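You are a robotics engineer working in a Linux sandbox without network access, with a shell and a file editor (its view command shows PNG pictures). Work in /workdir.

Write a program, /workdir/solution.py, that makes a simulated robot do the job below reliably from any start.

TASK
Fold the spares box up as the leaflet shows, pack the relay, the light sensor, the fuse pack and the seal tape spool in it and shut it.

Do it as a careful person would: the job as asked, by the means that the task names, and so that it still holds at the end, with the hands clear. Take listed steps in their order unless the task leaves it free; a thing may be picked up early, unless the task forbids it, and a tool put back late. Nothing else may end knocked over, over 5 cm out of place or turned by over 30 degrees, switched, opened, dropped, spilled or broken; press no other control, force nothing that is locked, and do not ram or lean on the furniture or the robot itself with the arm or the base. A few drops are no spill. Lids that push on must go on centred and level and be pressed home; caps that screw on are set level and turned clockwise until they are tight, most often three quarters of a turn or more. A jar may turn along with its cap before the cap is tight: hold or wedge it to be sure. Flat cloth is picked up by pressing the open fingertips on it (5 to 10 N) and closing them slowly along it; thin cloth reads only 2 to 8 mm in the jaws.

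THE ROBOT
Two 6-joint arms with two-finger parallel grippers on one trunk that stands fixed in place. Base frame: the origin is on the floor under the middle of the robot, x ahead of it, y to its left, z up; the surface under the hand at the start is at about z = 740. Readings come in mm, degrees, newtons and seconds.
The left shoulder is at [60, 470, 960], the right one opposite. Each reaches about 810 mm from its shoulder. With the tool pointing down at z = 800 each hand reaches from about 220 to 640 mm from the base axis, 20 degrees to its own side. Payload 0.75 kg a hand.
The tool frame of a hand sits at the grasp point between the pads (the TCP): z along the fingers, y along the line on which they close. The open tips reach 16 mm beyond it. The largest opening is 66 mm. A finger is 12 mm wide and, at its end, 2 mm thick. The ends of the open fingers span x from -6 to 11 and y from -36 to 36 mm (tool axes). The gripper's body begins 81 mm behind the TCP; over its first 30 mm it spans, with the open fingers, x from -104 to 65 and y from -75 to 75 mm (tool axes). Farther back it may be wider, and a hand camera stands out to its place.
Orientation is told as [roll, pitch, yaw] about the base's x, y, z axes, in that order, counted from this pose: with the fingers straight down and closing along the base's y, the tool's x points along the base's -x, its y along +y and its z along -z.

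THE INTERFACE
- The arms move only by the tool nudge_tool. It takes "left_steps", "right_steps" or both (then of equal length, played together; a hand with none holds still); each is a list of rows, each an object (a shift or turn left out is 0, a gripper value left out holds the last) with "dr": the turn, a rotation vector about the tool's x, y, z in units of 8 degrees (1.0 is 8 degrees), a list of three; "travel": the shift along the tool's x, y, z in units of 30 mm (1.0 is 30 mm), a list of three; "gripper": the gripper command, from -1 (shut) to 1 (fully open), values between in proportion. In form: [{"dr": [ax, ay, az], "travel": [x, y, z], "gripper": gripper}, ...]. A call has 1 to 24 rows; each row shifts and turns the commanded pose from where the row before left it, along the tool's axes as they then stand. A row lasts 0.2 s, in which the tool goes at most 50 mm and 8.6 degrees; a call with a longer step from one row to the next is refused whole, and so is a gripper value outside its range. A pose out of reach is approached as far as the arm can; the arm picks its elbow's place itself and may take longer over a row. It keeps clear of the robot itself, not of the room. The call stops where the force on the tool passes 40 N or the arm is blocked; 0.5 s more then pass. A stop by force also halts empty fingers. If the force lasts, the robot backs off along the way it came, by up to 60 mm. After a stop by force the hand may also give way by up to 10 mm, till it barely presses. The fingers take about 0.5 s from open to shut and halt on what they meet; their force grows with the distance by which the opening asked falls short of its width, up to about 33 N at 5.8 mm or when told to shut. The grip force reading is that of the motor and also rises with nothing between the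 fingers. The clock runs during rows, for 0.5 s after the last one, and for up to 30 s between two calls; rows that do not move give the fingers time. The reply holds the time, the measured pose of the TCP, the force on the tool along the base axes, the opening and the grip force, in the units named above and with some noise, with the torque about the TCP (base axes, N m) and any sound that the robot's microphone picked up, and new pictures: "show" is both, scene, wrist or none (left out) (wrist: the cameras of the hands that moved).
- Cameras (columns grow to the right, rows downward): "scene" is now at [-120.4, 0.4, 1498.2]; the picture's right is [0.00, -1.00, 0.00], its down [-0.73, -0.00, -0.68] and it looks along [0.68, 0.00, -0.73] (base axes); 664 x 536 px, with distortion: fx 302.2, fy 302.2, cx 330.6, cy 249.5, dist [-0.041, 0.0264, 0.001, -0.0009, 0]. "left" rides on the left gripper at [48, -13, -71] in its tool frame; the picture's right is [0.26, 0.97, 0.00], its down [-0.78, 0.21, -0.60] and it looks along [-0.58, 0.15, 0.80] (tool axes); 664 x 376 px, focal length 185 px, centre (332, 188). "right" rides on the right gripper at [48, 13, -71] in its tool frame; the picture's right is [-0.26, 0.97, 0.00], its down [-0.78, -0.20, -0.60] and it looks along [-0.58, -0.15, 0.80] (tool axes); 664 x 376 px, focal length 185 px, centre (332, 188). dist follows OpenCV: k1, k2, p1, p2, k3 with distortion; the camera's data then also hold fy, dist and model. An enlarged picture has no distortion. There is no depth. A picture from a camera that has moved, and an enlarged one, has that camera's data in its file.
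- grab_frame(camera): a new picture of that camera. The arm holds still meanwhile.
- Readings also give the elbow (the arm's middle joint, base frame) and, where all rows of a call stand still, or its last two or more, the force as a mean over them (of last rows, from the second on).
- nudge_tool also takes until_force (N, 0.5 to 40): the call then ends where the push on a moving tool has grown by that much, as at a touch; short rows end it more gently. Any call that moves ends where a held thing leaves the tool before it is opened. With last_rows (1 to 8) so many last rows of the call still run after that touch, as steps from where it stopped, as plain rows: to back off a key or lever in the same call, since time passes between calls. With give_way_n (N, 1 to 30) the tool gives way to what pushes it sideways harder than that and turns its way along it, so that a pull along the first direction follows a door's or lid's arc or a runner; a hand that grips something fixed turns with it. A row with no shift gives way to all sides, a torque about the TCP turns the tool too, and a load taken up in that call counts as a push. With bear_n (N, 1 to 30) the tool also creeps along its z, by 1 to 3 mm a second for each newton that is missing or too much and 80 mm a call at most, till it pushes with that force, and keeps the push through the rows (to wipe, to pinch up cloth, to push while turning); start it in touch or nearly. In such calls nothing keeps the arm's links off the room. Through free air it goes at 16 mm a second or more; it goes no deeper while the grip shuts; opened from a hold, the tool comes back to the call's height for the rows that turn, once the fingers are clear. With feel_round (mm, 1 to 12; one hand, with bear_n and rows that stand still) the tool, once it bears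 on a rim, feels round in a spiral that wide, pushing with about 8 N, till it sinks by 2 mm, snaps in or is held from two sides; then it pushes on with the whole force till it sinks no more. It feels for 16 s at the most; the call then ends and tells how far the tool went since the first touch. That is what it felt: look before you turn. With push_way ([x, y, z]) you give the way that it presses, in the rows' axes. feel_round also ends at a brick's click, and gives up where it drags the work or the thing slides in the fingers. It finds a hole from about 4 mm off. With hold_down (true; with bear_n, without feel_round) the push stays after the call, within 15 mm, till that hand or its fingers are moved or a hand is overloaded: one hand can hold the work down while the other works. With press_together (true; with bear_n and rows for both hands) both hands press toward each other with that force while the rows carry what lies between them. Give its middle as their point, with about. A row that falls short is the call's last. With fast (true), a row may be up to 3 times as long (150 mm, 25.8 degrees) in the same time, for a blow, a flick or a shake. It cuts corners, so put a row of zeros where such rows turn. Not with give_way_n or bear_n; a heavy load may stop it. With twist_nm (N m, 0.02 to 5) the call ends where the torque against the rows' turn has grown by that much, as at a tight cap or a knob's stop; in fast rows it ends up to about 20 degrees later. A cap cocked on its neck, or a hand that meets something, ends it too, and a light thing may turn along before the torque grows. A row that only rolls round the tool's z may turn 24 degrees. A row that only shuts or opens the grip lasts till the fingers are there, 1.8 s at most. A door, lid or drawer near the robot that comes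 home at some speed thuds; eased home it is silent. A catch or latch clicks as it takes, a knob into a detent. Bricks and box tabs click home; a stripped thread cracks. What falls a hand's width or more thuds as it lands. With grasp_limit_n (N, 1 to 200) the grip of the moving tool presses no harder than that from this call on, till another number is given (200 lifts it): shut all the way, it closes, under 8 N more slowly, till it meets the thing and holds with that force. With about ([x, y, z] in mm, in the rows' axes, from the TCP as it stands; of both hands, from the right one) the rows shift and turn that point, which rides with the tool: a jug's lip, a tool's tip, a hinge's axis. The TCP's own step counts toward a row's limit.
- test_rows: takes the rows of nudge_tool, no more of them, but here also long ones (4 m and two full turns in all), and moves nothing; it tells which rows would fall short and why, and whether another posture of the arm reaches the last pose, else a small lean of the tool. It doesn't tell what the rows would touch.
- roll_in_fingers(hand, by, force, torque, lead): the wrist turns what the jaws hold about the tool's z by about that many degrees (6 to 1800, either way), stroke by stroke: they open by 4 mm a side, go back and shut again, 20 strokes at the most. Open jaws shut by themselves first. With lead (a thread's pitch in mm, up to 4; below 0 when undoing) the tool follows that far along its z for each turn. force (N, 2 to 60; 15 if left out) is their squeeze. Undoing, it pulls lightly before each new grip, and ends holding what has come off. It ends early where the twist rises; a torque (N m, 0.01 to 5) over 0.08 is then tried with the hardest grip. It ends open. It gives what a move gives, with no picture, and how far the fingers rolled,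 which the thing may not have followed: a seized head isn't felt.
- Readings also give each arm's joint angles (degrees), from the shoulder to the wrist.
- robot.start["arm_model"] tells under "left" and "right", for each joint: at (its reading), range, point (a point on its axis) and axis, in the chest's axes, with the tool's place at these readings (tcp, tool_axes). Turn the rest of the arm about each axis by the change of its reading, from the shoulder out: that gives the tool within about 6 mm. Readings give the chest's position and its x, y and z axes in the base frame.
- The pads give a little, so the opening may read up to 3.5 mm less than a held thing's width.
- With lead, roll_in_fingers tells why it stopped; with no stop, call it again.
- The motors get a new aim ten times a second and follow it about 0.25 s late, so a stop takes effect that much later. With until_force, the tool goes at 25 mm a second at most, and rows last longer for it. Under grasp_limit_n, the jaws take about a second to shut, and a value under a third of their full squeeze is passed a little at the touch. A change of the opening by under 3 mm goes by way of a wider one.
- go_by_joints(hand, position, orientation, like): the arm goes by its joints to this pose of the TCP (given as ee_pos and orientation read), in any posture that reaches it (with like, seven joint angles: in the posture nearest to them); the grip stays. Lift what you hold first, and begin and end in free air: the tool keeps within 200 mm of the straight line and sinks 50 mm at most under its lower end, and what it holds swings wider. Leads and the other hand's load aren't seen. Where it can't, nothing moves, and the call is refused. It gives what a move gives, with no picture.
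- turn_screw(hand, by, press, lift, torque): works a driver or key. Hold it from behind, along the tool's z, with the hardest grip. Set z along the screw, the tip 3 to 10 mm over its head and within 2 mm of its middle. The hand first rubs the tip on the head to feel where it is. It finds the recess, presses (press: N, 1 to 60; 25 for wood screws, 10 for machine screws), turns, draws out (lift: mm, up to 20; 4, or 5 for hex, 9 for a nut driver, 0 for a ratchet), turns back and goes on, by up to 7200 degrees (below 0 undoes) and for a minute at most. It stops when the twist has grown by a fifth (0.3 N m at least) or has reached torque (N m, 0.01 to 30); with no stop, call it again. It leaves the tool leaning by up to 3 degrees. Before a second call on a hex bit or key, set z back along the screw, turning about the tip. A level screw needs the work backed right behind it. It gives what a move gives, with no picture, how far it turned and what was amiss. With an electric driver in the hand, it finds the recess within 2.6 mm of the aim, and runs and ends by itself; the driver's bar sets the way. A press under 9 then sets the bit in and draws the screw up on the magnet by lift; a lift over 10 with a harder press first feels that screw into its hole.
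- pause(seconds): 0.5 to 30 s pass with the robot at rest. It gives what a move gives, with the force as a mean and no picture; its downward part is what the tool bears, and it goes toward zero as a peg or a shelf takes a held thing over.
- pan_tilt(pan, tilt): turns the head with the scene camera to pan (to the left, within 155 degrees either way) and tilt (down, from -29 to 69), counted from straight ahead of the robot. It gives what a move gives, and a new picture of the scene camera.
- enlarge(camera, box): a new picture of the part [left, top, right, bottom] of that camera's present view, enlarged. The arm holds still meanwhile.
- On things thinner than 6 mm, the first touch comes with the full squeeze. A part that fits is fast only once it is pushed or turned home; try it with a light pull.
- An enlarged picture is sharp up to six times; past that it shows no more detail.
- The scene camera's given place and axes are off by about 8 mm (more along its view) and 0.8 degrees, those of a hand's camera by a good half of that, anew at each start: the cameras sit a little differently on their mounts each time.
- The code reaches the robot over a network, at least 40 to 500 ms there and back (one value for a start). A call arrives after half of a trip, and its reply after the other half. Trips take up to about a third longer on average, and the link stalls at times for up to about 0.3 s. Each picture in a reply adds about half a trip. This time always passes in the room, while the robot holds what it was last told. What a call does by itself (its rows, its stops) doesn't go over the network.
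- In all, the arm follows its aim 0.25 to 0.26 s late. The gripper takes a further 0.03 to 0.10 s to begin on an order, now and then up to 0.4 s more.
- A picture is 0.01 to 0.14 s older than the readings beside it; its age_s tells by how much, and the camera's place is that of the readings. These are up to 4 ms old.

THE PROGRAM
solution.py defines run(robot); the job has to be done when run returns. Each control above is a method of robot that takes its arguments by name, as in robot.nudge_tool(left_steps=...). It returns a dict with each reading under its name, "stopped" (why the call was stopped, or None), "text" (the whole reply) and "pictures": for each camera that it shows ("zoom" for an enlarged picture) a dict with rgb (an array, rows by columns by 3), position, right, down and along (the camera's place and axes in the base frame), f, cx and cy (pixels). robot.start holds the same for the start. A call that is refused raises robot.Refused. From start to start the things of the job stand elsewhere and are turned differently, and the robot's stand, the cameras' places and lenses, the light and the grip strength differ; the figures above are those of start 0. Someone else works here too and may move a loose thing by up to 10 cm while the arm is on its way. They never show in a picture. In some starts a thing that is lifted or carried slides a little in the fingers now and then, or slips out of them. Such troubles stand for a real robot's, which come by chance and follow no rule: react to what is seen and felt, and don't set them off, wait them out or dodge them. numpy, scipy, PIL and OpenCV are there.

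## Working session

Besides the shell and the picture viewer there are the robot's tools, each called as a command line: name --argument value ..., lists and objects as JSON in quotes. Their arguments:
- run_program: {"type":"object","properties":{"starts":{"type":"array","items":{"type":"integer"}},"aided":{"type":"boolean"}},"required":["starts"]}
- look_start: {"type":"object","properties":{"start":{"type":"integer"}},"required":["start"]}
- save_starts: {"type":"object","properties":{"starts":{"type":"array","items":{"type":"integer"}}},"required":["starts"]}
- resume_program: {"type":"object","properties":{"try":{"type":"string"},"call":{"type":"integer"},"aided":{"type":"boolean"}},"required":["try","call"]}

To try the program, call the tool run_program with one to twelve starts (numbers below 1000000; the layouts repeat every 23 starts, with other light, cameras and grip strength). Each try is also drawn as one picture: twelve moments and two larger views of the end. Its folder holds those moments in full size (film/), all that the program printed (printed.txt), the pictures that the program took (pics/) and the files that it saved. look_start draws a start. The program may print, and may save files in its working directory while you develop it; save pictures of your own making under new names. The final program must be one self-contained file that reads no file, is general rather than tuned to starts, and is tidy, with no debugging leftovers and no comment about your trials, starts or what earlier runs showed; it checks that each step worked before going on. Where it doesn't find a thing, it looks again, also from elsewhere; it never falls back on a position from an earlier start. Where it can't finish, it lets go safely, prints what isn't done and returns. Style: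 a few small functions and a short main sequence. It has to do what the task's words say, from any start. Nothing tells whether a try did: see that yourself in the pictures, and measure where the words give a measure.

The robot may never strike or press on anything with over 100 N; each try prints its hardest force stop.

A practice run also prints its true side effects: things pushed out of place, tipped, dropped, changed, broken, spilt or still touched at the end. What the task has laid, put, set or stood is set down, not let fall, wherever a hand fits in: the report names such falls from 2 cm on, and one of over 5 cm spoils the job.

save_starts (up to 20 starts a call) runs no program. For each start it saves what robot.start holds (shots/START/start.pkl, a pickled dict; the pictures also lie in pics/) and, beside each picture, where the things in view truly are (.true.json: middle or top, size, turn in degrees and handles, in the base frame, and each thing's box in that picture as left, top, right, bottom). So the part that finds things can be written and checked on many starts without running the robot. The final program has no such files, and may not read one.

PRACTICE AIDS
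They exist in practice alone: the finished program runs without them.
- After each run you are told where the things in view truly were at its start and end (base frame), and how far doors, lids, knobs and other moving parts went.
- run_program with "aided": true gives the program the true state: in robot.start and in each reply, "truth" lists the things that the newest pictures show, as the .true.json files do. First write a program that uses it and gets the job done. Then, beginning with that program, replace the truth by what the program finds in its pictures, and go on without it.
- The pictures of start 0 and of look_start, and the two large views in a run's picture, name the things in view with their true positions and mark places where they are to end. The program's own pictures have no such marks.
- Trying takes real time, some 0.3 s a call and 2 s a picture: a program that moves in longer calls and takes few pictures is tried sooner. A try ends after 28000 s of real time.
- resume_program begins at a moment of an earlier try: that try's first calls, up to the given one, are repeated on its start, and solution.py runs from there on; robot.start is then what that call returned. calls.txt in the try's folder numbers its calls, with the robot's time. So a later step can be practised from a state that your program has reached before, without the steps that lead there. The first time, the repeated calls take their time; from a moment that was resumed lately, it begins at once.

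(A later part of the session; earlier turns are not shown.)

View /workdir/pics/m.png

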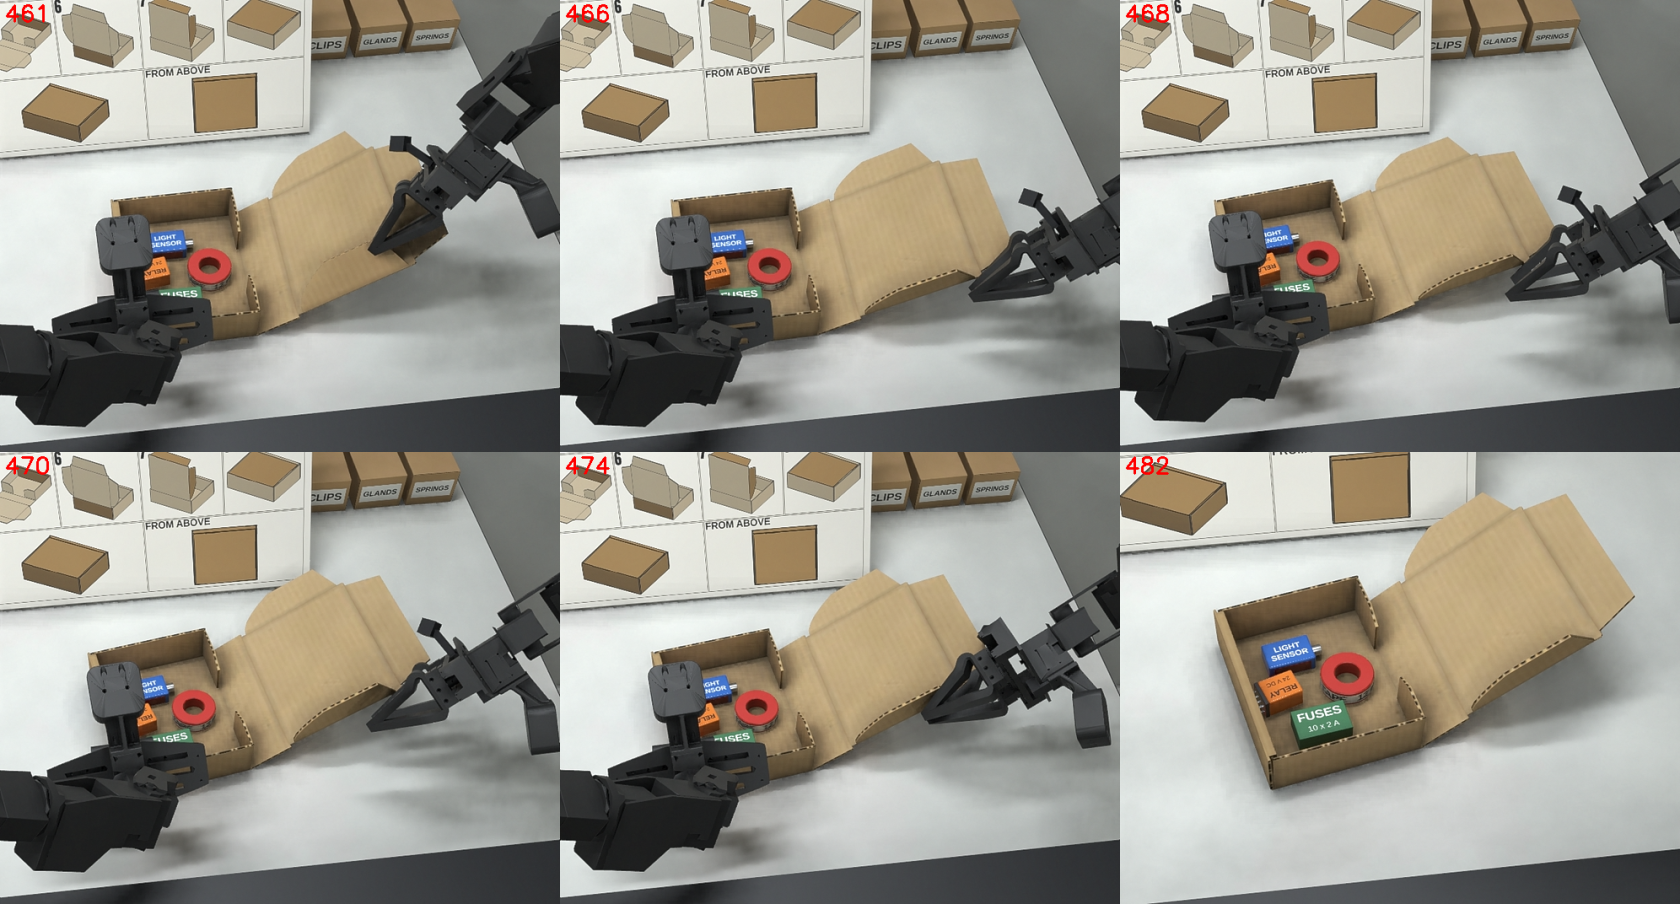

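run_program --starts '[3,18,2021,1009,6]' --aided true

```text
start 3: the program ran to its end; ended at 1390 s after 769 calls; force stops 0; side effects: none; picture: runs/118_start3/film.png
truly, at the start (base frame, mm): spares box middle [408.0, -30.0, 741.0], turned 7.0 degrees; relay middle [418.0, 323.0, 750.0], turned -177.0 degrees; spares box inside top [408.0, -28.0, 743.0], turned 7.0 degrees; light sensor middle [662.0, 258.0, 749.0], turned 22.0 degrees; fuse pack middle [433.0, -308.0, 749.0], turned 10.0 degrees; seal tape spool middle [562.0, -346.0, 748.0], turned 73.0 degrees; spares box left lid wing middle [284.0, 145.0, 741.0], turned to 0.0 degrees (shut 90.0, open 0.0); spares box lid middle [384.0, 155.0, 741.0], turned to 0.0 degrees (shut 90.0, open 0.0); spares box back wall middle [396.0, 65.0, 741.0], turned to -0.0 degrees (shut 90.0, open 0.0); spares box left back ear middle [286.0, 50.0, 741.0], turned to 0.0 degrees (shut 90.0, open 0.0); spares box inner wall middle [428.0, -179.0, 741.0], turned to 0.0 degrees (shut 90.0, open 0.0); spares box lid flap middle [373.0, 240.0, 741.0], turned to 0.0 degrees (shut 90.0, open 0.0); spares box wall top middle [424.0, -152.0, 741.0], turned to -0.0 degrees (shut 90.0, open 0.0); spares box front wall middle [421.0, -125.0, 741.0], turned to -0.0 degrees (shut 90.0, open 0.0); spares box right lid wing middle [483.0, 171.0, 741.0], turned to 0.0 degrees (shut 90.0, open 0.0); spares box left side middle [298.0, -44.0, 741.0], turned to 0.0 degrees (shut 90.0, open 0.0)
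truly, at the end (base frame, mm): spares box middle [417.0, 35.0, 741.0], turned 2.0 degrees; relay middle [418.0, -5.0, 753.0], turned -88.0 degrees; spares box inside top [417.0, 36.0, 743.0], turned 2.0 degrees; light sensor middle [374.0, 5.0, 752.0], turned -86.0 degrees; fuse pack middle [466.0, 4.0, 752.0], turned 91.0 degrees; seal tape spool middle [410.0, 63.0, 751.0], turned 168.0 degrees; spares box lid flap middle [415.0, 105.0, 912.0], turned to 80.3 degrees (shut 90.0, open 0.0); spares box left lid wing middle [333.0, 110.0, 846.0], turned to 91.0 degrees (shut 90.0, open 0.0); spares box lid middle [414.0, 131.0, 845.0], turned to 45.0 degrees (shut 90.0, open 0.0); spares box right lid wing middle [497.0, 115.0, 846.0], turned to 90.4 degrees (shut 90.0, open 0.0); spares box left back ear middle [356.0, 101.0, 766.0], turned to 88.7 degrees (shut 90.0, open 0.0); spares box back wall middle [415.0, 122.0, 760.0], turned to 50.1 degrees (shut 90.0, open 0.0); spares box wall top middle [419.0, -34.0, 789.0], turned to 91.8 degrees (shut 90.0, open 0.0); spares box right back ear middle [475.0, 105.0, 766.0], turned to 89.2 degrees (shut 90.0, open 0.0); spares box left side middle [331.0, 32.0, 766.0], turned to 89.7 degrees (shut 90.0, open 0.0); spares box front wall middle [420.0, -37.0, 766.0], turned to 89.4 degrees (shut 90.0, open 0.0)
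truly, parts that move: spares box left lid wing turns from 90 (shut) to 0 (open) degrees: 0 at the start, 0 to 157 on the way, 91 at the end; spares box lid turns from 90 (shut) to 0 (open) degrees: 0 at the start, -7.6 to 78 on the way, 45 at the end; spares box back wall turns from 90 (shut) to 0 (open) degrees: -0 at the start, -1.1 to 90.7 on the way, 50.1 at the end; spares box left back ear turns from 90 (shut) to 0 (open) degrees: 0 at the start, -62.4 to 162.7 on the way, 88.7 at the end; spares box inner wall turns from 90 (shut) to 0 (open) degrees: 0 at the start, -0.1 to 109.5 on the way, 87.4 at the end; spares box lid flap turns from 90 (shut) to 0 (open) degrees: 0 at the start, -22.7 to 134.4 on the way, 80.3 at the end; spares box wall top turns from 90 (shut) to 0 (open) degrees: -0 at the start, -0.2 to 98 on the way, 91.8 at the end; spares box front wall turns from 90 (shut) to 0 (open) degrees: -0 at the start, -0 to 91 on the way, 89.4 at the end
305 packing the light sensor: the jaws have missed it
311 packing the light sensor: not yet
613 shutting the lid: the lid does not go down
622 shutting the lid: not yet
652 shutting the lid: the lid does not go down
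661 shutting the lid: not yet
691 shutting the lid: the lid does not go down
700 shutting the lid: not yet
721 shutting the lid: the lid does not go down
730 shutting the lid: not yet
760 shutting the lid: the lid does not go down
769 shutting the lid: not yet
769 Not done: shutting the lid, and the steps after it.
769 calls 1387 s

start 18: the program ran to its end; ended at 1173 s after 601 calls; force stops 0; side effects: none; picture: runs/118_start18/film.png
truly, at the start (base frame, mm): spares box middle [378.0, -135.0, 741.0], turned 34.0 degrees; relay middle [360.0, 236.0, 750.0], turned 7.0 degrees; spares box inside top [377.0, -134.0, 743.0], turned 34.0 degrees; light sensor middle [615.0, 314.0, 749.0], turned 77.0 degrees; fuse pack middle [635.0, -327.0, 749.0], turned 28.0 degrees; seal tape spool middle [370.0, -454.0, 748.0], turned 42.0 degrees; spares box front wall middle [432.0, -214.0, 741.0], turned to -0.0 degrees (shut 90.0, open 0.0); spares box wall top middle [447.0, -237.0, 741.0], turned to -0.0 degrees (shut 90.0, open 0.0); spares box left front ear middle [341.0, -278.0, 741.0], turned to -0.0 degrees (shut 90.0, open 0.0); spares box inner wall middle [462.0, -259.0, 741.0], turned to -0.0 degrees (shut 90.0, open 0.0); spares box left side middle [286.0, -197.0, 741.0], turned to 0.0 degrees (shut 90.0, open 0.0); spares box right lid wing middle [355.0, 78.0, 741.0], turned to 0.0 degrees (shut 90.0, open 0.0); spares box right front ear middle [524.0, -154.0, 741.0], turned to -0.0 degrees (shut 90.0, open 0.0); spares box right side middle [470.0, -73.0, 741.0], turned to -0.0 degrees (shut 90.0, open 0.0); spares box back wall middle [324.0, -56.0, 741.0], turned to -0.0 degrees (shut 90.0, open 0.0); spares box lid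 middle [274.0, 19.0, 741.0], turned to -0.0 degrees (shut 90.0, open 0.0)
truly, at the end (base frame, mm): spares box middle [424.0, -8.0, 741.0], turned 0.0 degrees; relay middle [424.0, -27.0, 753.0], turned 94.0 degrees; spares box inside top [424.0, -6.0, 743.0], turned 0.0 degrees; light sensor middle [380.0, -18.0, 752.0], turned 91.0 degrees; fuse pack middle [467.0, -32.0, 752.0], turned 88.0 degrees; seal tape spool middle [417.0, 27.0, 751.0], turned 75.0 degrees; spares box wall top middle [425.0, -77.0, 789.0], turned to 92.5 degrees (shut 90.0, open 0.0); spares box left back ear middle [364.0, 59.0, 766.0], turned to 91.0 degrees (shut 90.0, open 0.0); spares box front wall middle [425.0, -80.0, 766.0], turned to 89.4 degrees (shut 90.0, open 0.0); spares box lid flap middle [425.0, -68.0, 768.0], turned to 86.5 degrees (shut 90.0, open 0.0); spares box inner wall middle [425.0, -73.0, 766.0], turned to 86.6 degrees (shut 90.0, open 0.0); spares box back wall middle [424.0, 65.0, 766.0], turned to 87.6 degrees (shut 90.0, open 0.0); spares box lid middle [424.0, -1.0, 789.0], turned to 93.1 degrees (shut 90.0, open 0.0); spares box left lid wing middle [344.0, -4.0, 771.0], turned to 93.3 degrees (shut 90.0, open 0.0); spares box left side middle [338.0, -9.0, 766.0], turned to 89.8 degrees (shut 90.0, open 0.0); spares box right back ear middle [484.0, 60.0, 766.0], turned to 90.8 degrees (shut 90.0, open 0.0)
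truly, parts that move: spares box front wall turns from 90 (shut) to 0 (open) degrees: -0 at the start, -0 to 91.3 on the way, 89.4 at the end; spares box wall top turns from 90 (shut) to 0 (open) degrees: -0 at the start, -0 to 97 on the way, 92.5 at the end; spares box left front ear turns from 90 (shut) to 0 (open) degrees: -0 at the start, -74.7 to 165.2 on the way, 89.6 at the end; spares box inner wall turns from 90 (shut) to 0 (open) degrees: -0 at the start, -0 to 110.1 on the way, 86.6 at the end; spares box left side turns from 90 (shut) to 0 (open) degrees: 0 at the start, 0 to 160.5 on the way, 89.8 at the end; spares box right lid wing turns from 90 (shut) to 0 (open) degrees: 0 at the start, 0 to 151.5 on the way, 90.4 at the end; spares box right front ear turns from 90 (shut) to 0 (open) degrees: -0 at the start, -58.9 to 165.8 on the way, 89.6 at the end; spares box right side turns from 90 (shut) to 0 (open) degrees: -0 at the start, -0 to 156.5 on the way, 89.4 at the end
331 packing the seal tape spool: the jaws have missed it
337 packing the seal tape spool: not yet
601 The box is folded, packed and shut.
601 calls 1169 s

start 2021: the program ran to its end; ended at 1193 s after 635 calls; force stops 0; side effects: none; picture: runs/118_start2021/film.png
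truly, at the start (base frame, mm): spares box middle [363.0, -19.0, 741.0], turned -146.0 degrees; relay middle [586.0, 224.0, 750.0], turned -136.0 degrees; spares box inside top [364.0, -20.0, 743.0], turned -146.0 degrees; light sensor middle [315.0, 260.0, 749.0], turned -32.0 degrees; fuse pack middle [319.0, -283.0, 749.0], turned -98.0 degrees; seal tape spool middle [363.0, -432.0, 748.0], turned -159.0 degrees; spares box left front ear middle [401.0, 124.0, 741.0], turned to -0.0 degrees (shut 90.0, open 0.0); spares box wall top middle [295.0, 84.0, 741.0], turned to -0.0 degrees (shut 90.0, open 0.0); spares box front wall middle [310.0, 61.0, 741.0], turned to -0.0 degrees (shut 90.0, open 0.0); spares box inner wall middle [280.0, 107.0, 741.0], turned to 0.0 degrees (shut 90.0, open 0.0); spares box left side middle [456.0, 43.0, 741.0], turned to 0.0 degrees (shut 90.0, open 0.0); spares box right lid wing middle [385.0, -232.0, 741.0], turned to 0.0 degrees (shut 90.0, open 0.0); spares box lid middle [466.0, -174.0, 741.0], turned to -0.0 degrees (shut 90.0, open 0.0); spares box right back ear middle [324.0, -159.0, 741.0], turned to 0.0 degrees (shut 90.0, open 0.0); spares box back wall middle [416.0, -98.0, 741.0], turned to -0.0 degrees (shut 90.0, open 0.0); spares box lid flap middle [514.0, -245.0, 741.0], turned to 0.0 degrees (shut 90.0, open 0.0)
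truly, at the end (base frame, mm): spares box middle [427.0, 8.0, 741.0], turned 178.0 degrees; spares box inside top [427.0, 6.0, 743.0], turned 178.0 degrees; light sensor middle [470.0, 17.0, 752.0], turned -96.0 degrees; seal tape spool middle [430.0, -19.0, 751.0], turned -130.0 degrees; spares box wall top middle [429.0, 76.0, 789.0], turned to 92.8 degrees (shut 90.0, open 0.0); spares box right back ear middle [365.0, -58.0, 766.0], turned to 91.5 degrees (shut 90.0, open 0.0); spares box front wall middle [429.0, 79.0, 766.0], turned to 89.4 degrees (shut 90.0, open 0.0); spares box lid flap middle [429.0, 68.0, 768.0], turned to 86.6 degrees (shut 90.0, open 0.0); spares box inner wall middle [429.0, 72.0, 766.0], turned to 86.4 degrees (shut 90.0, open 0.0); spares box back wall middle [424.0, -65.0, 766.0], turned to 87.6 degrees (shut 90.0, open 0.0); spares box lid middle [427.0, 1.0, 789.0], turned to 93.1 degrees (shut 90.0, open 0.0); spares box left back ear middle [484.0, -62.0, 765.0], turned to 91.8 degrees (shut 90.0, open 0.0); spares box right lid wing middle [346.0, 6.0, 771.0], turned to 93.5 degrees (shut 90.0, open 0.0); spares box right side middle [340.0, 10.0, 766.0], turned to 89.7 degrees (shut 90.0, open 0.0)
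truly, parts that move: spares box left front ear turns from 90 (shut) to 0 (open) degrees: -0 at the start, -73.5 to 164.5 on the way, 89.6 at the end; spares box wall top turns from 90 (shut) to 0 (open) degrees: -0 at the start, -0 to 98.6 on the way, 92.8 at the end; spares box front wall turns from 90 (shut) to 0 (open) degrees: -0 at the start, -0 to 91.1 on the way, 89.4 at the end; spares box inner wall turns from 90 (shut) to 0 (open) degrees: 0 at the start, 0 to 108.2 on the way, 86.4 at the end; spares box left side turns from 90 (shut) to 0 (open) degrees: 0 at the start, 0 to 159.8 on the way, 90.6 at the end; spares box right lid wing turns from 90 (shut) to 0 (open) degrees: 0 at the start, 0 to 158.4 on the way, 93.5 at the end; spares box lid turns from 90 (shut) to 0 (open) degrees: -0 at the start, -7.8 to 93.4 on the way, 93.1 at the end; spares box right back ear turns from 90 (shut) to 0 (open) degrees: 0 at the start, -29.2 to 166.5 on the way, 91.5 at the end
285 locking the front wall: not yet
635 The box is folded, packed and shut.
635 calls 1191 s

start 1009: the program ran to its end; ended at 1259 s after 605 calls; force stops 0; side effects: none; picture: runs/118_start1009/film.png
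truly, at the start (base frame, mm): spares box middle [363.0, -19.0, 741.0], turned -146.0 degrees; relay middle [586.0, 224.0, 750.0], turned -136.0 degrees; spares box inside top [364.0, -20.0, 743.0], turned -146.0 degrees; light sensor middle [315.0, 260.0, 749.0], turned -32.0 degrees; fuse pack middle [319.0, -283.0, 749.0], turned -98.0 degrees; seal tape spool middle [363.0, -432.0, 748.0], turned -159.0 degrees; spares box inner wall middle [280.0, 107.0, 741.0], turned to 0.0 degrees (shut 90.0, open 0.0); spares box wall top middle [295.0, 84.0, 741.0], turned to -0.0 degrees (shut 90.0, open 0.0); spares box front wall middle [310.0, 61.0, 741.0], turned to -0.0 degrees (shut 90.0, open 0.0); spares box left front ear middle [401.0, 124.0, 741.0], turned to -0.0 degrees (shut 90.0, open 0.0); spares box right back ear middle [324.0, -159.0, 741.0], turned to 0.0 degrees (shut 90.0, open 0.0); spares box right lid wing middle [385.0, -232.0, 741.0], turned to 0.0 degrees (shut 90.0, open 0.0); spares box right side middle [271.0, -80.0, 741.0], turned to 0.0 degrees (shut 90.0, open 0.0); spares box back wall middle [416.0, -98.0, 741.0], turned to -0.0 degrees (shut 90.0, open 0.0); spares box left side middle [456.0, 43.0, 741.0], turned to 0.0 degrees (shut 90.0, open 0.0); spares box right front ear middle [217.0, 1.0, 741.0], turned to -0.0 degrees (shut 90.0, open 0.0)
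truly, at the end (base frame, mm): spares box middle [426.0, 6.0, 741.0], turned 178.0 degrees; spares box inside top [426.0, 4.0, 743.0], turned 178.0 degrees; light sensor middle [471.0, 20.0, 752.0], turned -90.0 degrees; spares box wall top middle [428.0, 75.0, 789.0], turned to 93.0 degrees (shut 90.0, open 0.0); spares box right back ear middle [364.0, -60.0, 766.0], turned to 90.1 degrees (shut 90.0, open 0.0); spares box front wall middle [428.0, 78.0, 766.0], turned to 89.4 degrees (shut 90.0, open 0.0); spares box back wall middle [423.0, -66.0, 766.0], turned to 87.5 degrees (shut 90.0, open 0.0); spares box lid flap middle [428.0, 66.0, 769.0], turned to 86.5 degrees (shut 90.0, open 0.0); spares box inner wall middle [428.0, 71.0, 766.0], turned to 86.1 degrees (shut 90.0, open 0.0); spares box lid middle [425.0, -1.0, 789.0], turned to 93.1 degrees (shut 90.0, open 0.0); spares box left back ear middle [483.0, -64.0, 765.0], turned to 90.3 degrees (shut 90.0, open 0.0); spares box right lid wing middle [345.0, 4.0, 771.0], turned to 93.2 degrees (shut 90.0, open 0.0); spares box right side middle [339.0, 9.0, 766.0], turned to 89.8 degrees (shut 90.0, open 0.0)
truly, parts that move: spares box inner wall turns from 90 (shut) to 0 (open) degrees: 0 at the start, -0.5 to 108.6 on the way, 86.1 at the end; spares box wall top turns from 90 (shut) to 0 (open) degrees: -0 at the start, -0.7 to 98.3 on the way, 93 at the end; spares box front wall turns from 90 (shut) to 0 (open) degrees: -0 at the start, -0 to 91.1 on the way, 89.4 at the end; spares box left front ear turns from 90 (shut) to 0 (open) degrees: -0 at the start, -71.9 to 163.1 on the way, 89.6 at the end; spares box right back ear turns from 90 (shut) to 0 (open) degrees: 0 at the start, -28.6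 to 164.5 on the way, 90.1 at the end; spares box right lid wing turns from 90 (shut) to 0 (open) degrees: 0 at the start, -0.2 to 158.2 on the way, 93.2 at the end; spares box right side turns from 90 (shut) to 0 (open) degrees: 0 at the start, 0 to 146.9 on the way, 89.8 at the end; spares box back wall turns from 90 (shut) to 0 (open) degrees: -0 at the start, -1.2 to 90.5 on the way, 87.5 at the end
605 The box is folded, packed and shut.
605 calls 1255 s

start 6: the program ran to its end; ended at 1199 s after 681 calls; force stops 0; side effects: none; picture: runs/118_start6/film.png
truly, at the start (base frame, mm): spares box middle [439.0, -125.0, 741.0], turned 156.0 degrees; relay middle [328.0, 253.0, 750.0], turned 129.0 degrees; spares box inside top [439.0, -127.0, 743.0], turned 156.0 degrees; light sensor middle [509.0, 300.0, 749.0], turned 53.0 degrees; fuse pack middle [642.0, -409.0, 749.0], turned -171.0 degrees; seal tape spool middle [527.0, -374.0, 748.0], turned -13.0 degrees; spares box back wall middle [400.0, -213.0, 741.0], turned to -0.0 degrees (shut 90.0, open 0.0); spares box left back ear middle [501.0, -258.0, 741.0], turned to 0.0 degrees (shut 90.0, open 0.0); spares box lid middle [363.0, -295.0, 741.0], turned to -0.0 degrees (shut 90.0, open 0.0); spares box left lid wing middle [453.0, -339.0, 741.0], turned to 0.0 degrees (shut 90.0, open 0.0); spares box left side middle [540.0, -171.0, 741.0], turned to 0.0 degrees (shut 90.0, open 0.0); spares box right back ear middle [300.0, -167.0, 741.0], turned to 0.0 degrees (shut 90.0, open 0.0); spares box right lid wing middle [270.0, -257.0, 741.0], turned to 0.0 degrees (shut 90.0, open 0.0); spares box right side middle [339.0, -80.0, 741.0], turned to 0.0 degrees (shut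 90.0, open 0.0); spares box lid flap middle [327.0, -374.0, 741.0], turned to 0.0 degrees (shut 90.0, open 0.0); spares box front wall middle [479.0, -38.0, 741.0], turned to -0.0 degrees (shut 90.0, open 0.0)
truly, at the end (base frame, mm): spares box middle [396.0, -85.0, 741.0], turned 177.0 degrees; relay middle [402.0, -46.0, 753.0], turned 93.0 degrees; spares box inside top [395.0, -86.0, 743.0], turned 177.0 degrees; light sensor middle [443.0, -59.0, 752.0], turned 85.0 degrees; fuse pack middle [359.0, -61.0, 752.0], turned -92.0 degrees; seal tape spool middle [402.0, -109.0, 751.0], turned 74.0 degrees; spares box lid flap middle [383.0, -312.0, 867.0], turned to 1.5 degrees (shut 90.0, open 0.0); spares box right lid wing middle [307.0, -231.0, 831.0], turned to 93.1 degrees (shut 90.0, open 0.0); spares box lid middle [387.0, -244.0, 814.0], turned to -4.9 degrees (shut 90.0, open 0.0); spares box left lid wing middle [470.0, -240.0, 831.0], turned to 89.2 degrees (shut 90.0, open 0.0); spares box right back ear middle [332.0, -148.0, 766.0], turned to 92.2 degrees (shut 90.0, open 0.0); spares box back wall middle [391.0, -174.0, 758.0], turned to 42.4 degrees (shut 90.0, open 0.0); spares box left back ear middle [451.0, -156.0, 765.0], turned to 89.9 degrees (shut 90.0, open 0.0); spares box right side middle [309.0, -80.0, 766.0], turned to 88.8 degrees (shut 90.0, open 0.0); spares box wall top middle [399.0, -16.0, 790.0], turned to 80.7 degrees (shut 90.0, open 0.0); spares box left side middle [482.0, -89.0, 766.0], turned to 90.0 degrees (shut 90.0, open 0.0)
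truly, parts that move: spares box back wall turns from 90 (shut) to 0 (open) degrees: -0 at the start, -0.9 to 43 on the way, 42.4 at the end; spares box left back ear turns from 90 (shut) to 0 (open) degrees: 0 at the start, -56.3 to 163.9 on the way, 89.9 at the end; spares box lid turns from 90 (shut) to 0 (open) degrees: -0 at the start, -15.1 to 12.4 on the way, -4.9 at the end; spares box left lid wing turns from 90 (shut) to 0 (open) degrees: 0 at the start, -1 to 149.2 on the way, 89.2 at the end; spares box left side turns from 90 (shut) to 0 (open) degrees: 0 at the start, 0 to 155.2 on the way, 90 at the end; spares box right back ear turns from 90 (shut) to 0 (open) degrees: 0 at the start, -76.1 to 166.9 on the way, 92.2 at the end; spares box right lid wing turns from 90 (shut) to 0 (open) degrees: 0 at the start, 0 to 157.3 on the way, 93.1 at the end; spares box right side turns from 90 (shut) to 0 (open) degrees: 0 at the start, 0 to 160.1 on the way, 88.8 at the end
300 locking the front wall: not yet
556 folding the far wing: not yet
585 folding the far wing: not yet
623 folding the far wing: not yet
652 folding the far wing: not yet
681 folding the far wing: not yet
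681 Not done: folding the far wing, and the steps after it.
681 calls 1196 s
```

```bash
cd /workdir; for s in 3 6; do echo == $s; sed -n '/folding back wall/,$p' runs/118_start$s/log.txt | sed -E 's/ERR\[[^]]*\] ?//g; s/\|held.*\|up B[^ ]* e[^ ]* F[^ ]*/SL/' | cut -c1-1100; done; for s in 18 2021 1009; do echo == $s; sed -n '/folding back wall/,$p' runs/118_start$s/log.txt | sed -E 's/ERR\[[^]]*\] ?//g; s/\|(held|there|open|up) B[^ ]* e[^ ]* F[^ ]* //g; s/ (W|wt:|iw:|#|[nf][bf]e:)[-0-9,]*//g' | cut -c1-500; done
```

```text
== 3
363 folding back wall:
363 sliding box: lid2,-2 W3,2,-5 W3,-2,-5 iw:88 wt:92 P14,238,-7 #391 |top1.9 B-1,-1,1 e-6,1,4 F0,2,2 li:7 bw:42 li:0 lid43,-0 =43
401 folding near wing: lid45,-4 W0,0,-3 W0,-2,-1 P111,216,-2 #421 |top1.8 B-3,-1,1 e1,0,0 F3,1,1 fl:-10 li:-2 nw:133 bw:35 fl:-1 nw:77 wt:90 lid37,-4 =79
431 folding near wing: lid37,-2 W0,1,-3 W0,-2,-1 iw:90 P88,223,33 #450 |top3.7 B-3,-5,0 e2,1,-2 F4,3,0 fl:-17 li:-6 nw:157 fl:-2 li:-1 nw:94 lid38,-4 =97
460 folding far wing: lid41,-7 W-1,1,-5 W-1,-3,-2 P-104,219,-4 #480 |top2.2 B-3,-1,2 e-1,2,0 F-2,0,-2 fw:133 fl:-12 li:-4 bw:37 fw:77 fl:-4 li:-2 wt:88 lid39,-4 =78
490 folding far wing:
490 sliding box: lid40,-4 W1,1,-4 W1,-2,-2 iw:94 P-85,221,28 #518 |top4.0 B-2,1,2 e0,6,-4 F-2,1,0 fw:154 fl:-22 li:-8 tilt1 fw:92 fl:0 li:-2 wt:86 lid39,-3 =94
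528 folding flap: lid41,-5 W0,0,-4 W0,-2,-2 P-29,268,-2 #548 |top2.3 B0,-1,2 e-2,4,0 F0,4,2 fl:134 li:2 fl?109/76 bw:34 fl:76 lid38,-4 =109
558 sliding box: d14j4
569 packing relay: take[ 2.7 -31.1]g26 d4j-15 d14j-1 d9j-2 d4j-14
591 shutting lid: moved6 |over B-3,5,3 e-1,2,-1 F2,4,1 li:39 |wings B-2,0,2 e1,0,-1 F2,4,1 bw:91 li:56 moved6 |ready B2,2,2 e2,1,-4 F3,3,1 li:72 |in B1,5,3 e-4,-5,-3 F2,-3,1 fl:80 li:77 |down B-3,6,3 e-4,3,10 F8,14,17 fl:78 |F e-9,-3,15 F8,-15,16 [shutting the lid: the lid does not go down] bw:50 fbe:89 fl:80 li:43 nbe:88 lid54,38 =79 [shutting the lid: not yet]
622 sliding box: moved4 |over B-4,4,2 e2,-2,-1 F2,3,2 iw:96 li:58 nw:92 |wings B-3,4,2 e2,-2,-3 F3,3,1 li:67 nw:94 li?61/67 moved10 |ready B-1,-3,0 e3,-1,-5 F0,0,1 li:76 |in B-3,1,1 e-4,-8,-3 F5,-6,2 |down B-10,2,2 e-7,2,9 F7,16,19 fl:78 li:78 |F e-12,-7,15 F9,-15,18 [shutting the lid: the lid does not go down] fl:80 li:44 lid56,38 =77 [shutting the lid: not yet]
661 sliding box: |over B-5,4,1 e4,-3,0 F4,3,1 li:58 nw:92 |wings B-4,3,1 e2,-1,-2 F2,2,1 li:66 li?60/66 moved8 |ready B-2,-3,-1 e1,-2,-1 F0,2,2 li:75 |in B-3,3,1 e-4,-6,-2 F2,-4,0 fl:85 li:76 |down B-6,4,1 e-5,-1,11 F7,15,17 iw:84 wt:95 |F e-9,-5,13 F9,-14,16 [shutting the lid: the lid does not go down] fl?75/80 fl:80 li:44 lid51,42 =75 [shutting the lid: not yet] |over B-3,3,3 e2,-1,1 F2,3,2 fw:90 iw:86 li:59 |wings B-2,2,2 e1,-1,-1 F2,3,1 li:66 wt:93 li?59/66 moved10 |ready B-2,-4,0 e1,-1,-2 F1,0,2 li:74 |in B-3,2,2 e-5,-7,-2 F2,-4,1 fl:83 li:77 |down B-8,3,3 e-6,1,10 F8,16,19 |F e-12,-6,14 F7,-12,14 [shutting the lid: the lid does not go down] fl:80 li:45 lid53,42 =77 [shutting the lid: not yet]
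730 sliding box: |over B-3,4,2 e3,-3,0 F4,3,2 li:58 |wings B-2,1,2 e2,-1,-3 F2,4,1 li:66 li?60/66 moved9 |ready B-2,-3,0 e2,0,-3 F0,0,1 li:75 |in B-2,4,2 e-5,-6,-2 F3,-3,1 li:78 |down B-7,3,3 e-4,2,9 F6,15,18 |F e-12,-5,16 F7,-15,16 [shutting the lid: the lid does not go down] li:45 lid54,41 =77 [shutting the lid: not yet] [Not done: shutting the lid, and the steps after it.]
== 6
391 folding back wall:
391 sliding box: moved5 moved6 moved4 lid7,-7 W0,3,-17 W0,1,-18 fbe:88 iw:88 nbe:92 wt:92 P17,237,-0 #419 |top2.2 B-2,0,0 e-4,1,4 F1,2,2 li:6 ns:89 bw:43 li:0 wt:91 lid44,-1 =44
429 folding near wing: lid49,-7 W-2,-1,-6 W-2,-3,-4 iw:90 P116,218,-2 #449 |top1.7 B-3,0,-2 e-3,1,1 F0,1,2 li:2 nw:133 bw:33 li:-0 nw:77 lid33,1 =78
459 folding near wing: moved7 lid43,-9 W-2,0,-7 W-2,-2,-5 P95,222,35 #478 |top2.8 B-4,3,-2 e-2,3,-2 F1,1,1 fl:-24 li:-3 nw:157 fl:-1 li:-0 nw:93 wt:88 lid37,-4 =96
488 folding far wing: lid40,-6 W-4,-1,-5 W-4,-1,-4 iw:92 P-103,214,-1 #508 |top2.5 B-2,4,-2 e-2,6,-1 F-3,0,-2 fw:132 fl:-13 li:-9 tilt1 bw:39 fw:77 fl:-2 li:-2 lid41,-5 =78
518 folding far wing:
518 sliding box: moved4 moved6 lid47,-9 W-4,-1,-6 W-4,-2,-6 iw:95 wt:86 P-84,222,22 #546 |top6.0 B0,4,-3 e-6,15,-4 F-4,3,1 fw:145 fl:-7 li:-13 tilt4 bw:41 fw:86 fl:-2 li:-2 lid46,-7 =89 [folding the far wing: not yet] lid47,-9 W0,0,-5 W0,-3,-3 P-81,221,22 #575 |top6.1 B-1,4,-3 e-6,15,-4 F-4,4,2 fw:146 fl:-8 li:-14 tilt3 fw:87 fl:-1 li:-2 wt:84 lid46,-7 =90 [folding the far wing: not yet]
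585 sliding box: moved5 lid48,-9 W-2,-1,-6 W-2,-2,-4 iw:97 P-79,223,22 #613 |top6.2 B-1,4,-3 e-7,16,-5 F-3,4,1 fw:145 fl:-8 li:-15 tilt3 bw:43 fw:87 fl:-2 li:-5 lid43,-6 =88 [folding the far wing: not yet] moved6 lid48,-10 W-2,0,-5 W-2,-2,-3 P-80,222,25 #642 |top5.1 B-2,4,-3 e-6,13,-2 F-4,3,1 fw:149 fl:-10 li:-14 tilt2 fw:89 fl:2 li:-5 wt:82 lid41,-3 =90 [folding the far wing: not yet] moved8 lid45,-7 W-4,-1,-6 W-4,-1,-5 bw:41 iw:99 P-79,222,23 #671 |top5.4 B-1,4,-3 e-6,11,-3 F-4,4,1 fw:148 fl:-10 li:-15 tilt2 fw:89 fl:2 li:-5 lid44,-6 =90 [folding the far wing: not yet] [Not done: folding the far wing, and the steps after it.]
== 18
353 folding back wall:
353 sliding box: lid2,-2 P17,237,-6 |top2.1 B-4,-1,0 e-3,1,4 F0,2,2 li:6 bw:43 li:0 lid43,0 =43
390 folding near wing: lid46,-4 P116,217,-2 |top1.9 B-2,1,2 e-3,-1,2 F2,0,2 nw:134 bw:33 nw:77 lid34,-1 =78
420 folding near wing: lid42,-8 P96,223,35 |top1.9 B-3,0,1 e-2,1,-1 F1,1,1 fl:-29 li:-2 nw:160 fl:-0 li:0 nw:94 lid35,-3 =95
449 folding far wing: lid40,-6 P-105,215,-1 |top1.9 B-3,4,2 e-1,3,0 F-2,0,-3 fw:134 fl:-14 li:-6 bw:38 fw:77 fl:-2 li:-2 ns:89 lid39,-3 =78
479 folding far wing:
479 sliding box: lid40,-4 P-84,219,27 |top4.4 B0,3,3 e-4,10,-4 F-2,1,1 fw:152 fl:-14 li:-9 tilt2 bw:40 fw:91 fl:-0 li:-2 lid41,-4 =92
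517 folding flap: lid43,-5 P-18,270,-2 |top1.8 B-4,0,-1 e0,-1,-1 F1,3,2 fl:135 li:1 bw:34 fl:78 li:-1 lid39,-5 =77
547 sliding box: d6j-7 d8j-11 d11j0 d3j-13
561 shutting lid: |over B-1,5,2 e0,1,-4 F3,5,1 li:40 |wings B0,0,1 e0,-1,-3 F1,3,2 bw:91 li:57 |ready B0,0,0 e2,0,-3 F2,3,1 li:70 |in B-1,2,1 e-3,-6,-5 F3,-4,0 fl:107 |down B-2,6,0 e-1,2,-5 F1,2,4 fl:103 li:84 |F e-3,-5,-5 F2,-5,0 |out B-2,6,0 e0,3,-8 F2,4,2 fl:90 li:89 |shut B-2,6,0 e0,3,-7 F4,3,10 fl:88 li:92 fl?75/88 bw:88 lid94,80 =75
592 pressing lid home: |home B-5,-5,-1 e1,-1,-2 F0,0,26 fl:85 fl?74/86 fl:86 lid95,80 =74 [The box is folded, packed and shut.]
== 2021
377 folding back wall:
377 sliding box: moved5 lid2,-2 P17,236,-6 |top1.9 B-4,0,0 e-4,2,4 F0,2,3 li:6 bw:43 li:0 lid44,-1 =44
415 folding near wing: lid45,-3 P114,216,-1 |top2.3 B-4,1,-1 e-3,0,0 F2,1,1 fl:-5 nw:134 nw?82/78 bw:33 fl:-1 nw:78 lid36,-3 =82
445 folding near wing: lid40,-6 P90,220,34 |top2.8 B-4,1,-1 e0,2,-2 F3,3,1 fl:-28 li:-4 nw:158 fl:0 li:0 nw:94 lid38,-4 =97
474 folding far wing:
474 sliding box: lid39,-4 bw:35 P-108,216,-1 |top2.2 B-3,2,-2 e-1,2,-1 F-3,0,-3 fw:133 fl:-12 li:-4 fw:77 fl:-2 li:-2 lid40,-6 =77
513 folding far wing: lid42,-7 bw:37 P-87,221,30 |top4.0 B-3,3,-2 e-3,7,-4 F-2,3,2 fw:155 fl:-16 li:-8 fw:93 fl:1 li:-2 lid41,-5 =94
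542 folding flap:
542 sliding box: moved5 lid43,-6 P-25,267,-1 |top2.4 B-4,3,-2 e-3,5,1 F0,5,4 fl:135 li:1 bw:34 fl:76 lid39,-5 =77
581 sliding box: moved4 d49j-23 d6j-9 d12j-5 d10j-20
595 shutting lid: |over B-2,7,-2 e0,2,-2 F2,4,0 li:40 |wings B-1,3,-2 e1,0,-2 F1,3,2 bw:91 li:57 |ready B-1,-1,-1 e0,-1,0 F1,1,1 li:69 |in B-2,1,-1 e-2,-6,-5 F3,-3,0 fl:109 li:71 |down B-1,3,-1 e0,2,-4 F1,3,4 li:84 |F e-2,-6,-5 F2,-3,0 |out B-1,4,-1 e1,3,-7 F2,3,3 fl:90 li:89 |shut B-1,4,-1 e1,2,-7 F4,6,12 li:92 fl?77/88 bw:88 fl:88 lid100,77 =77
626 pressing lid home: |home B-5,-4,0 e1,0,-3 F-1,0,28 fl:85 fl?77/87 fl:87 lid100,77 =77 [The box is folded, packed and shut.]
== 1009
356 folding back wall:
356 sliding box: moved5 lid2,-2 P16,237,-6 |top2.1 B-3,0,-1 e-4,1,5 F1,2,2 li:6 bw:43 li:0 lid46,-3 =46
394 folding near wing: lid46,-4 P113,217,-1 |top2.0 B-4,0,-1 e-4,0,1 F2,2,3 fl:-3 li:2 nw:134 bw:33 li:-0 nw:77 lid37,-5 =80
424 folding near wing: lid41,-8 P91,221,35 |top2.5 B-5,2,0 e-1,2,-2 F3,3,2 fl:-28 li:-3 nw:158 fl:1 li:-0 nw:93 lid38,-4 =96
453 folding far wing: lid39,-4 bw:35 P-106,215,-2 |top1.9 B-3,2,-2 e-1,3,0 F-2,-1,-3 fw:134 fl:-15 li:-7 tilt1 bw:38 fw:77 fl:-2 li:-2 lid41,-5 =78
483 folding far wing:
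483 sliding box: moved4 lid44,-7 P-90,218,25 |top4.9 B-2,4,-2 e-3,9,-3 F-2,2,2 fw:150 fl:-16 li:-10 tilt3 bw:43 fw:90 fl:-1 li:-6 lid46,-10 =92
521 folding flap: lid47,-12 P-22,270,-3 |top2.0 B-5,0,-1 e0,-1,-1 F1,1,1 fl:136 li:-3 bw:36 fl:79 li:-5 lid41,-8 =77
551 sliding box: d49j-24 d12j-4 d12j-6 d12j-21
565 shutting lid: |over B-2,5,-2 e1,1,-3 F3,4,0 li:40 |wings B-1,3,-1 e1,0,-3 F2,4,2 bw:90 li:58 |ready B0,0,-1 e1,-1,-3 F2,2,1 li:70 |in B-2,1,-1 e-2,-8,-5 F2,-5,0 fl:103 |down B-2,5,-1 e0,3,-6 F2,4,3 fl:96 li:86 |F e-3,-6,-5 F2,-3,0 |out B-2,5,-1 e1,3,-8 F2,2,2 fl:89 li:90 |shut B-2,5,-1 e1,3,-7 F3,5,10 li:92 fl?77/88 bw:87 lid99,77 =77
596 pressing lid home: |home B-5,-4,0 e2,0,-3 F0,-2,25 fl:85 fl?77/86 fl:86 lid105,76 =77 [The box is folded, packed and shut.]
```

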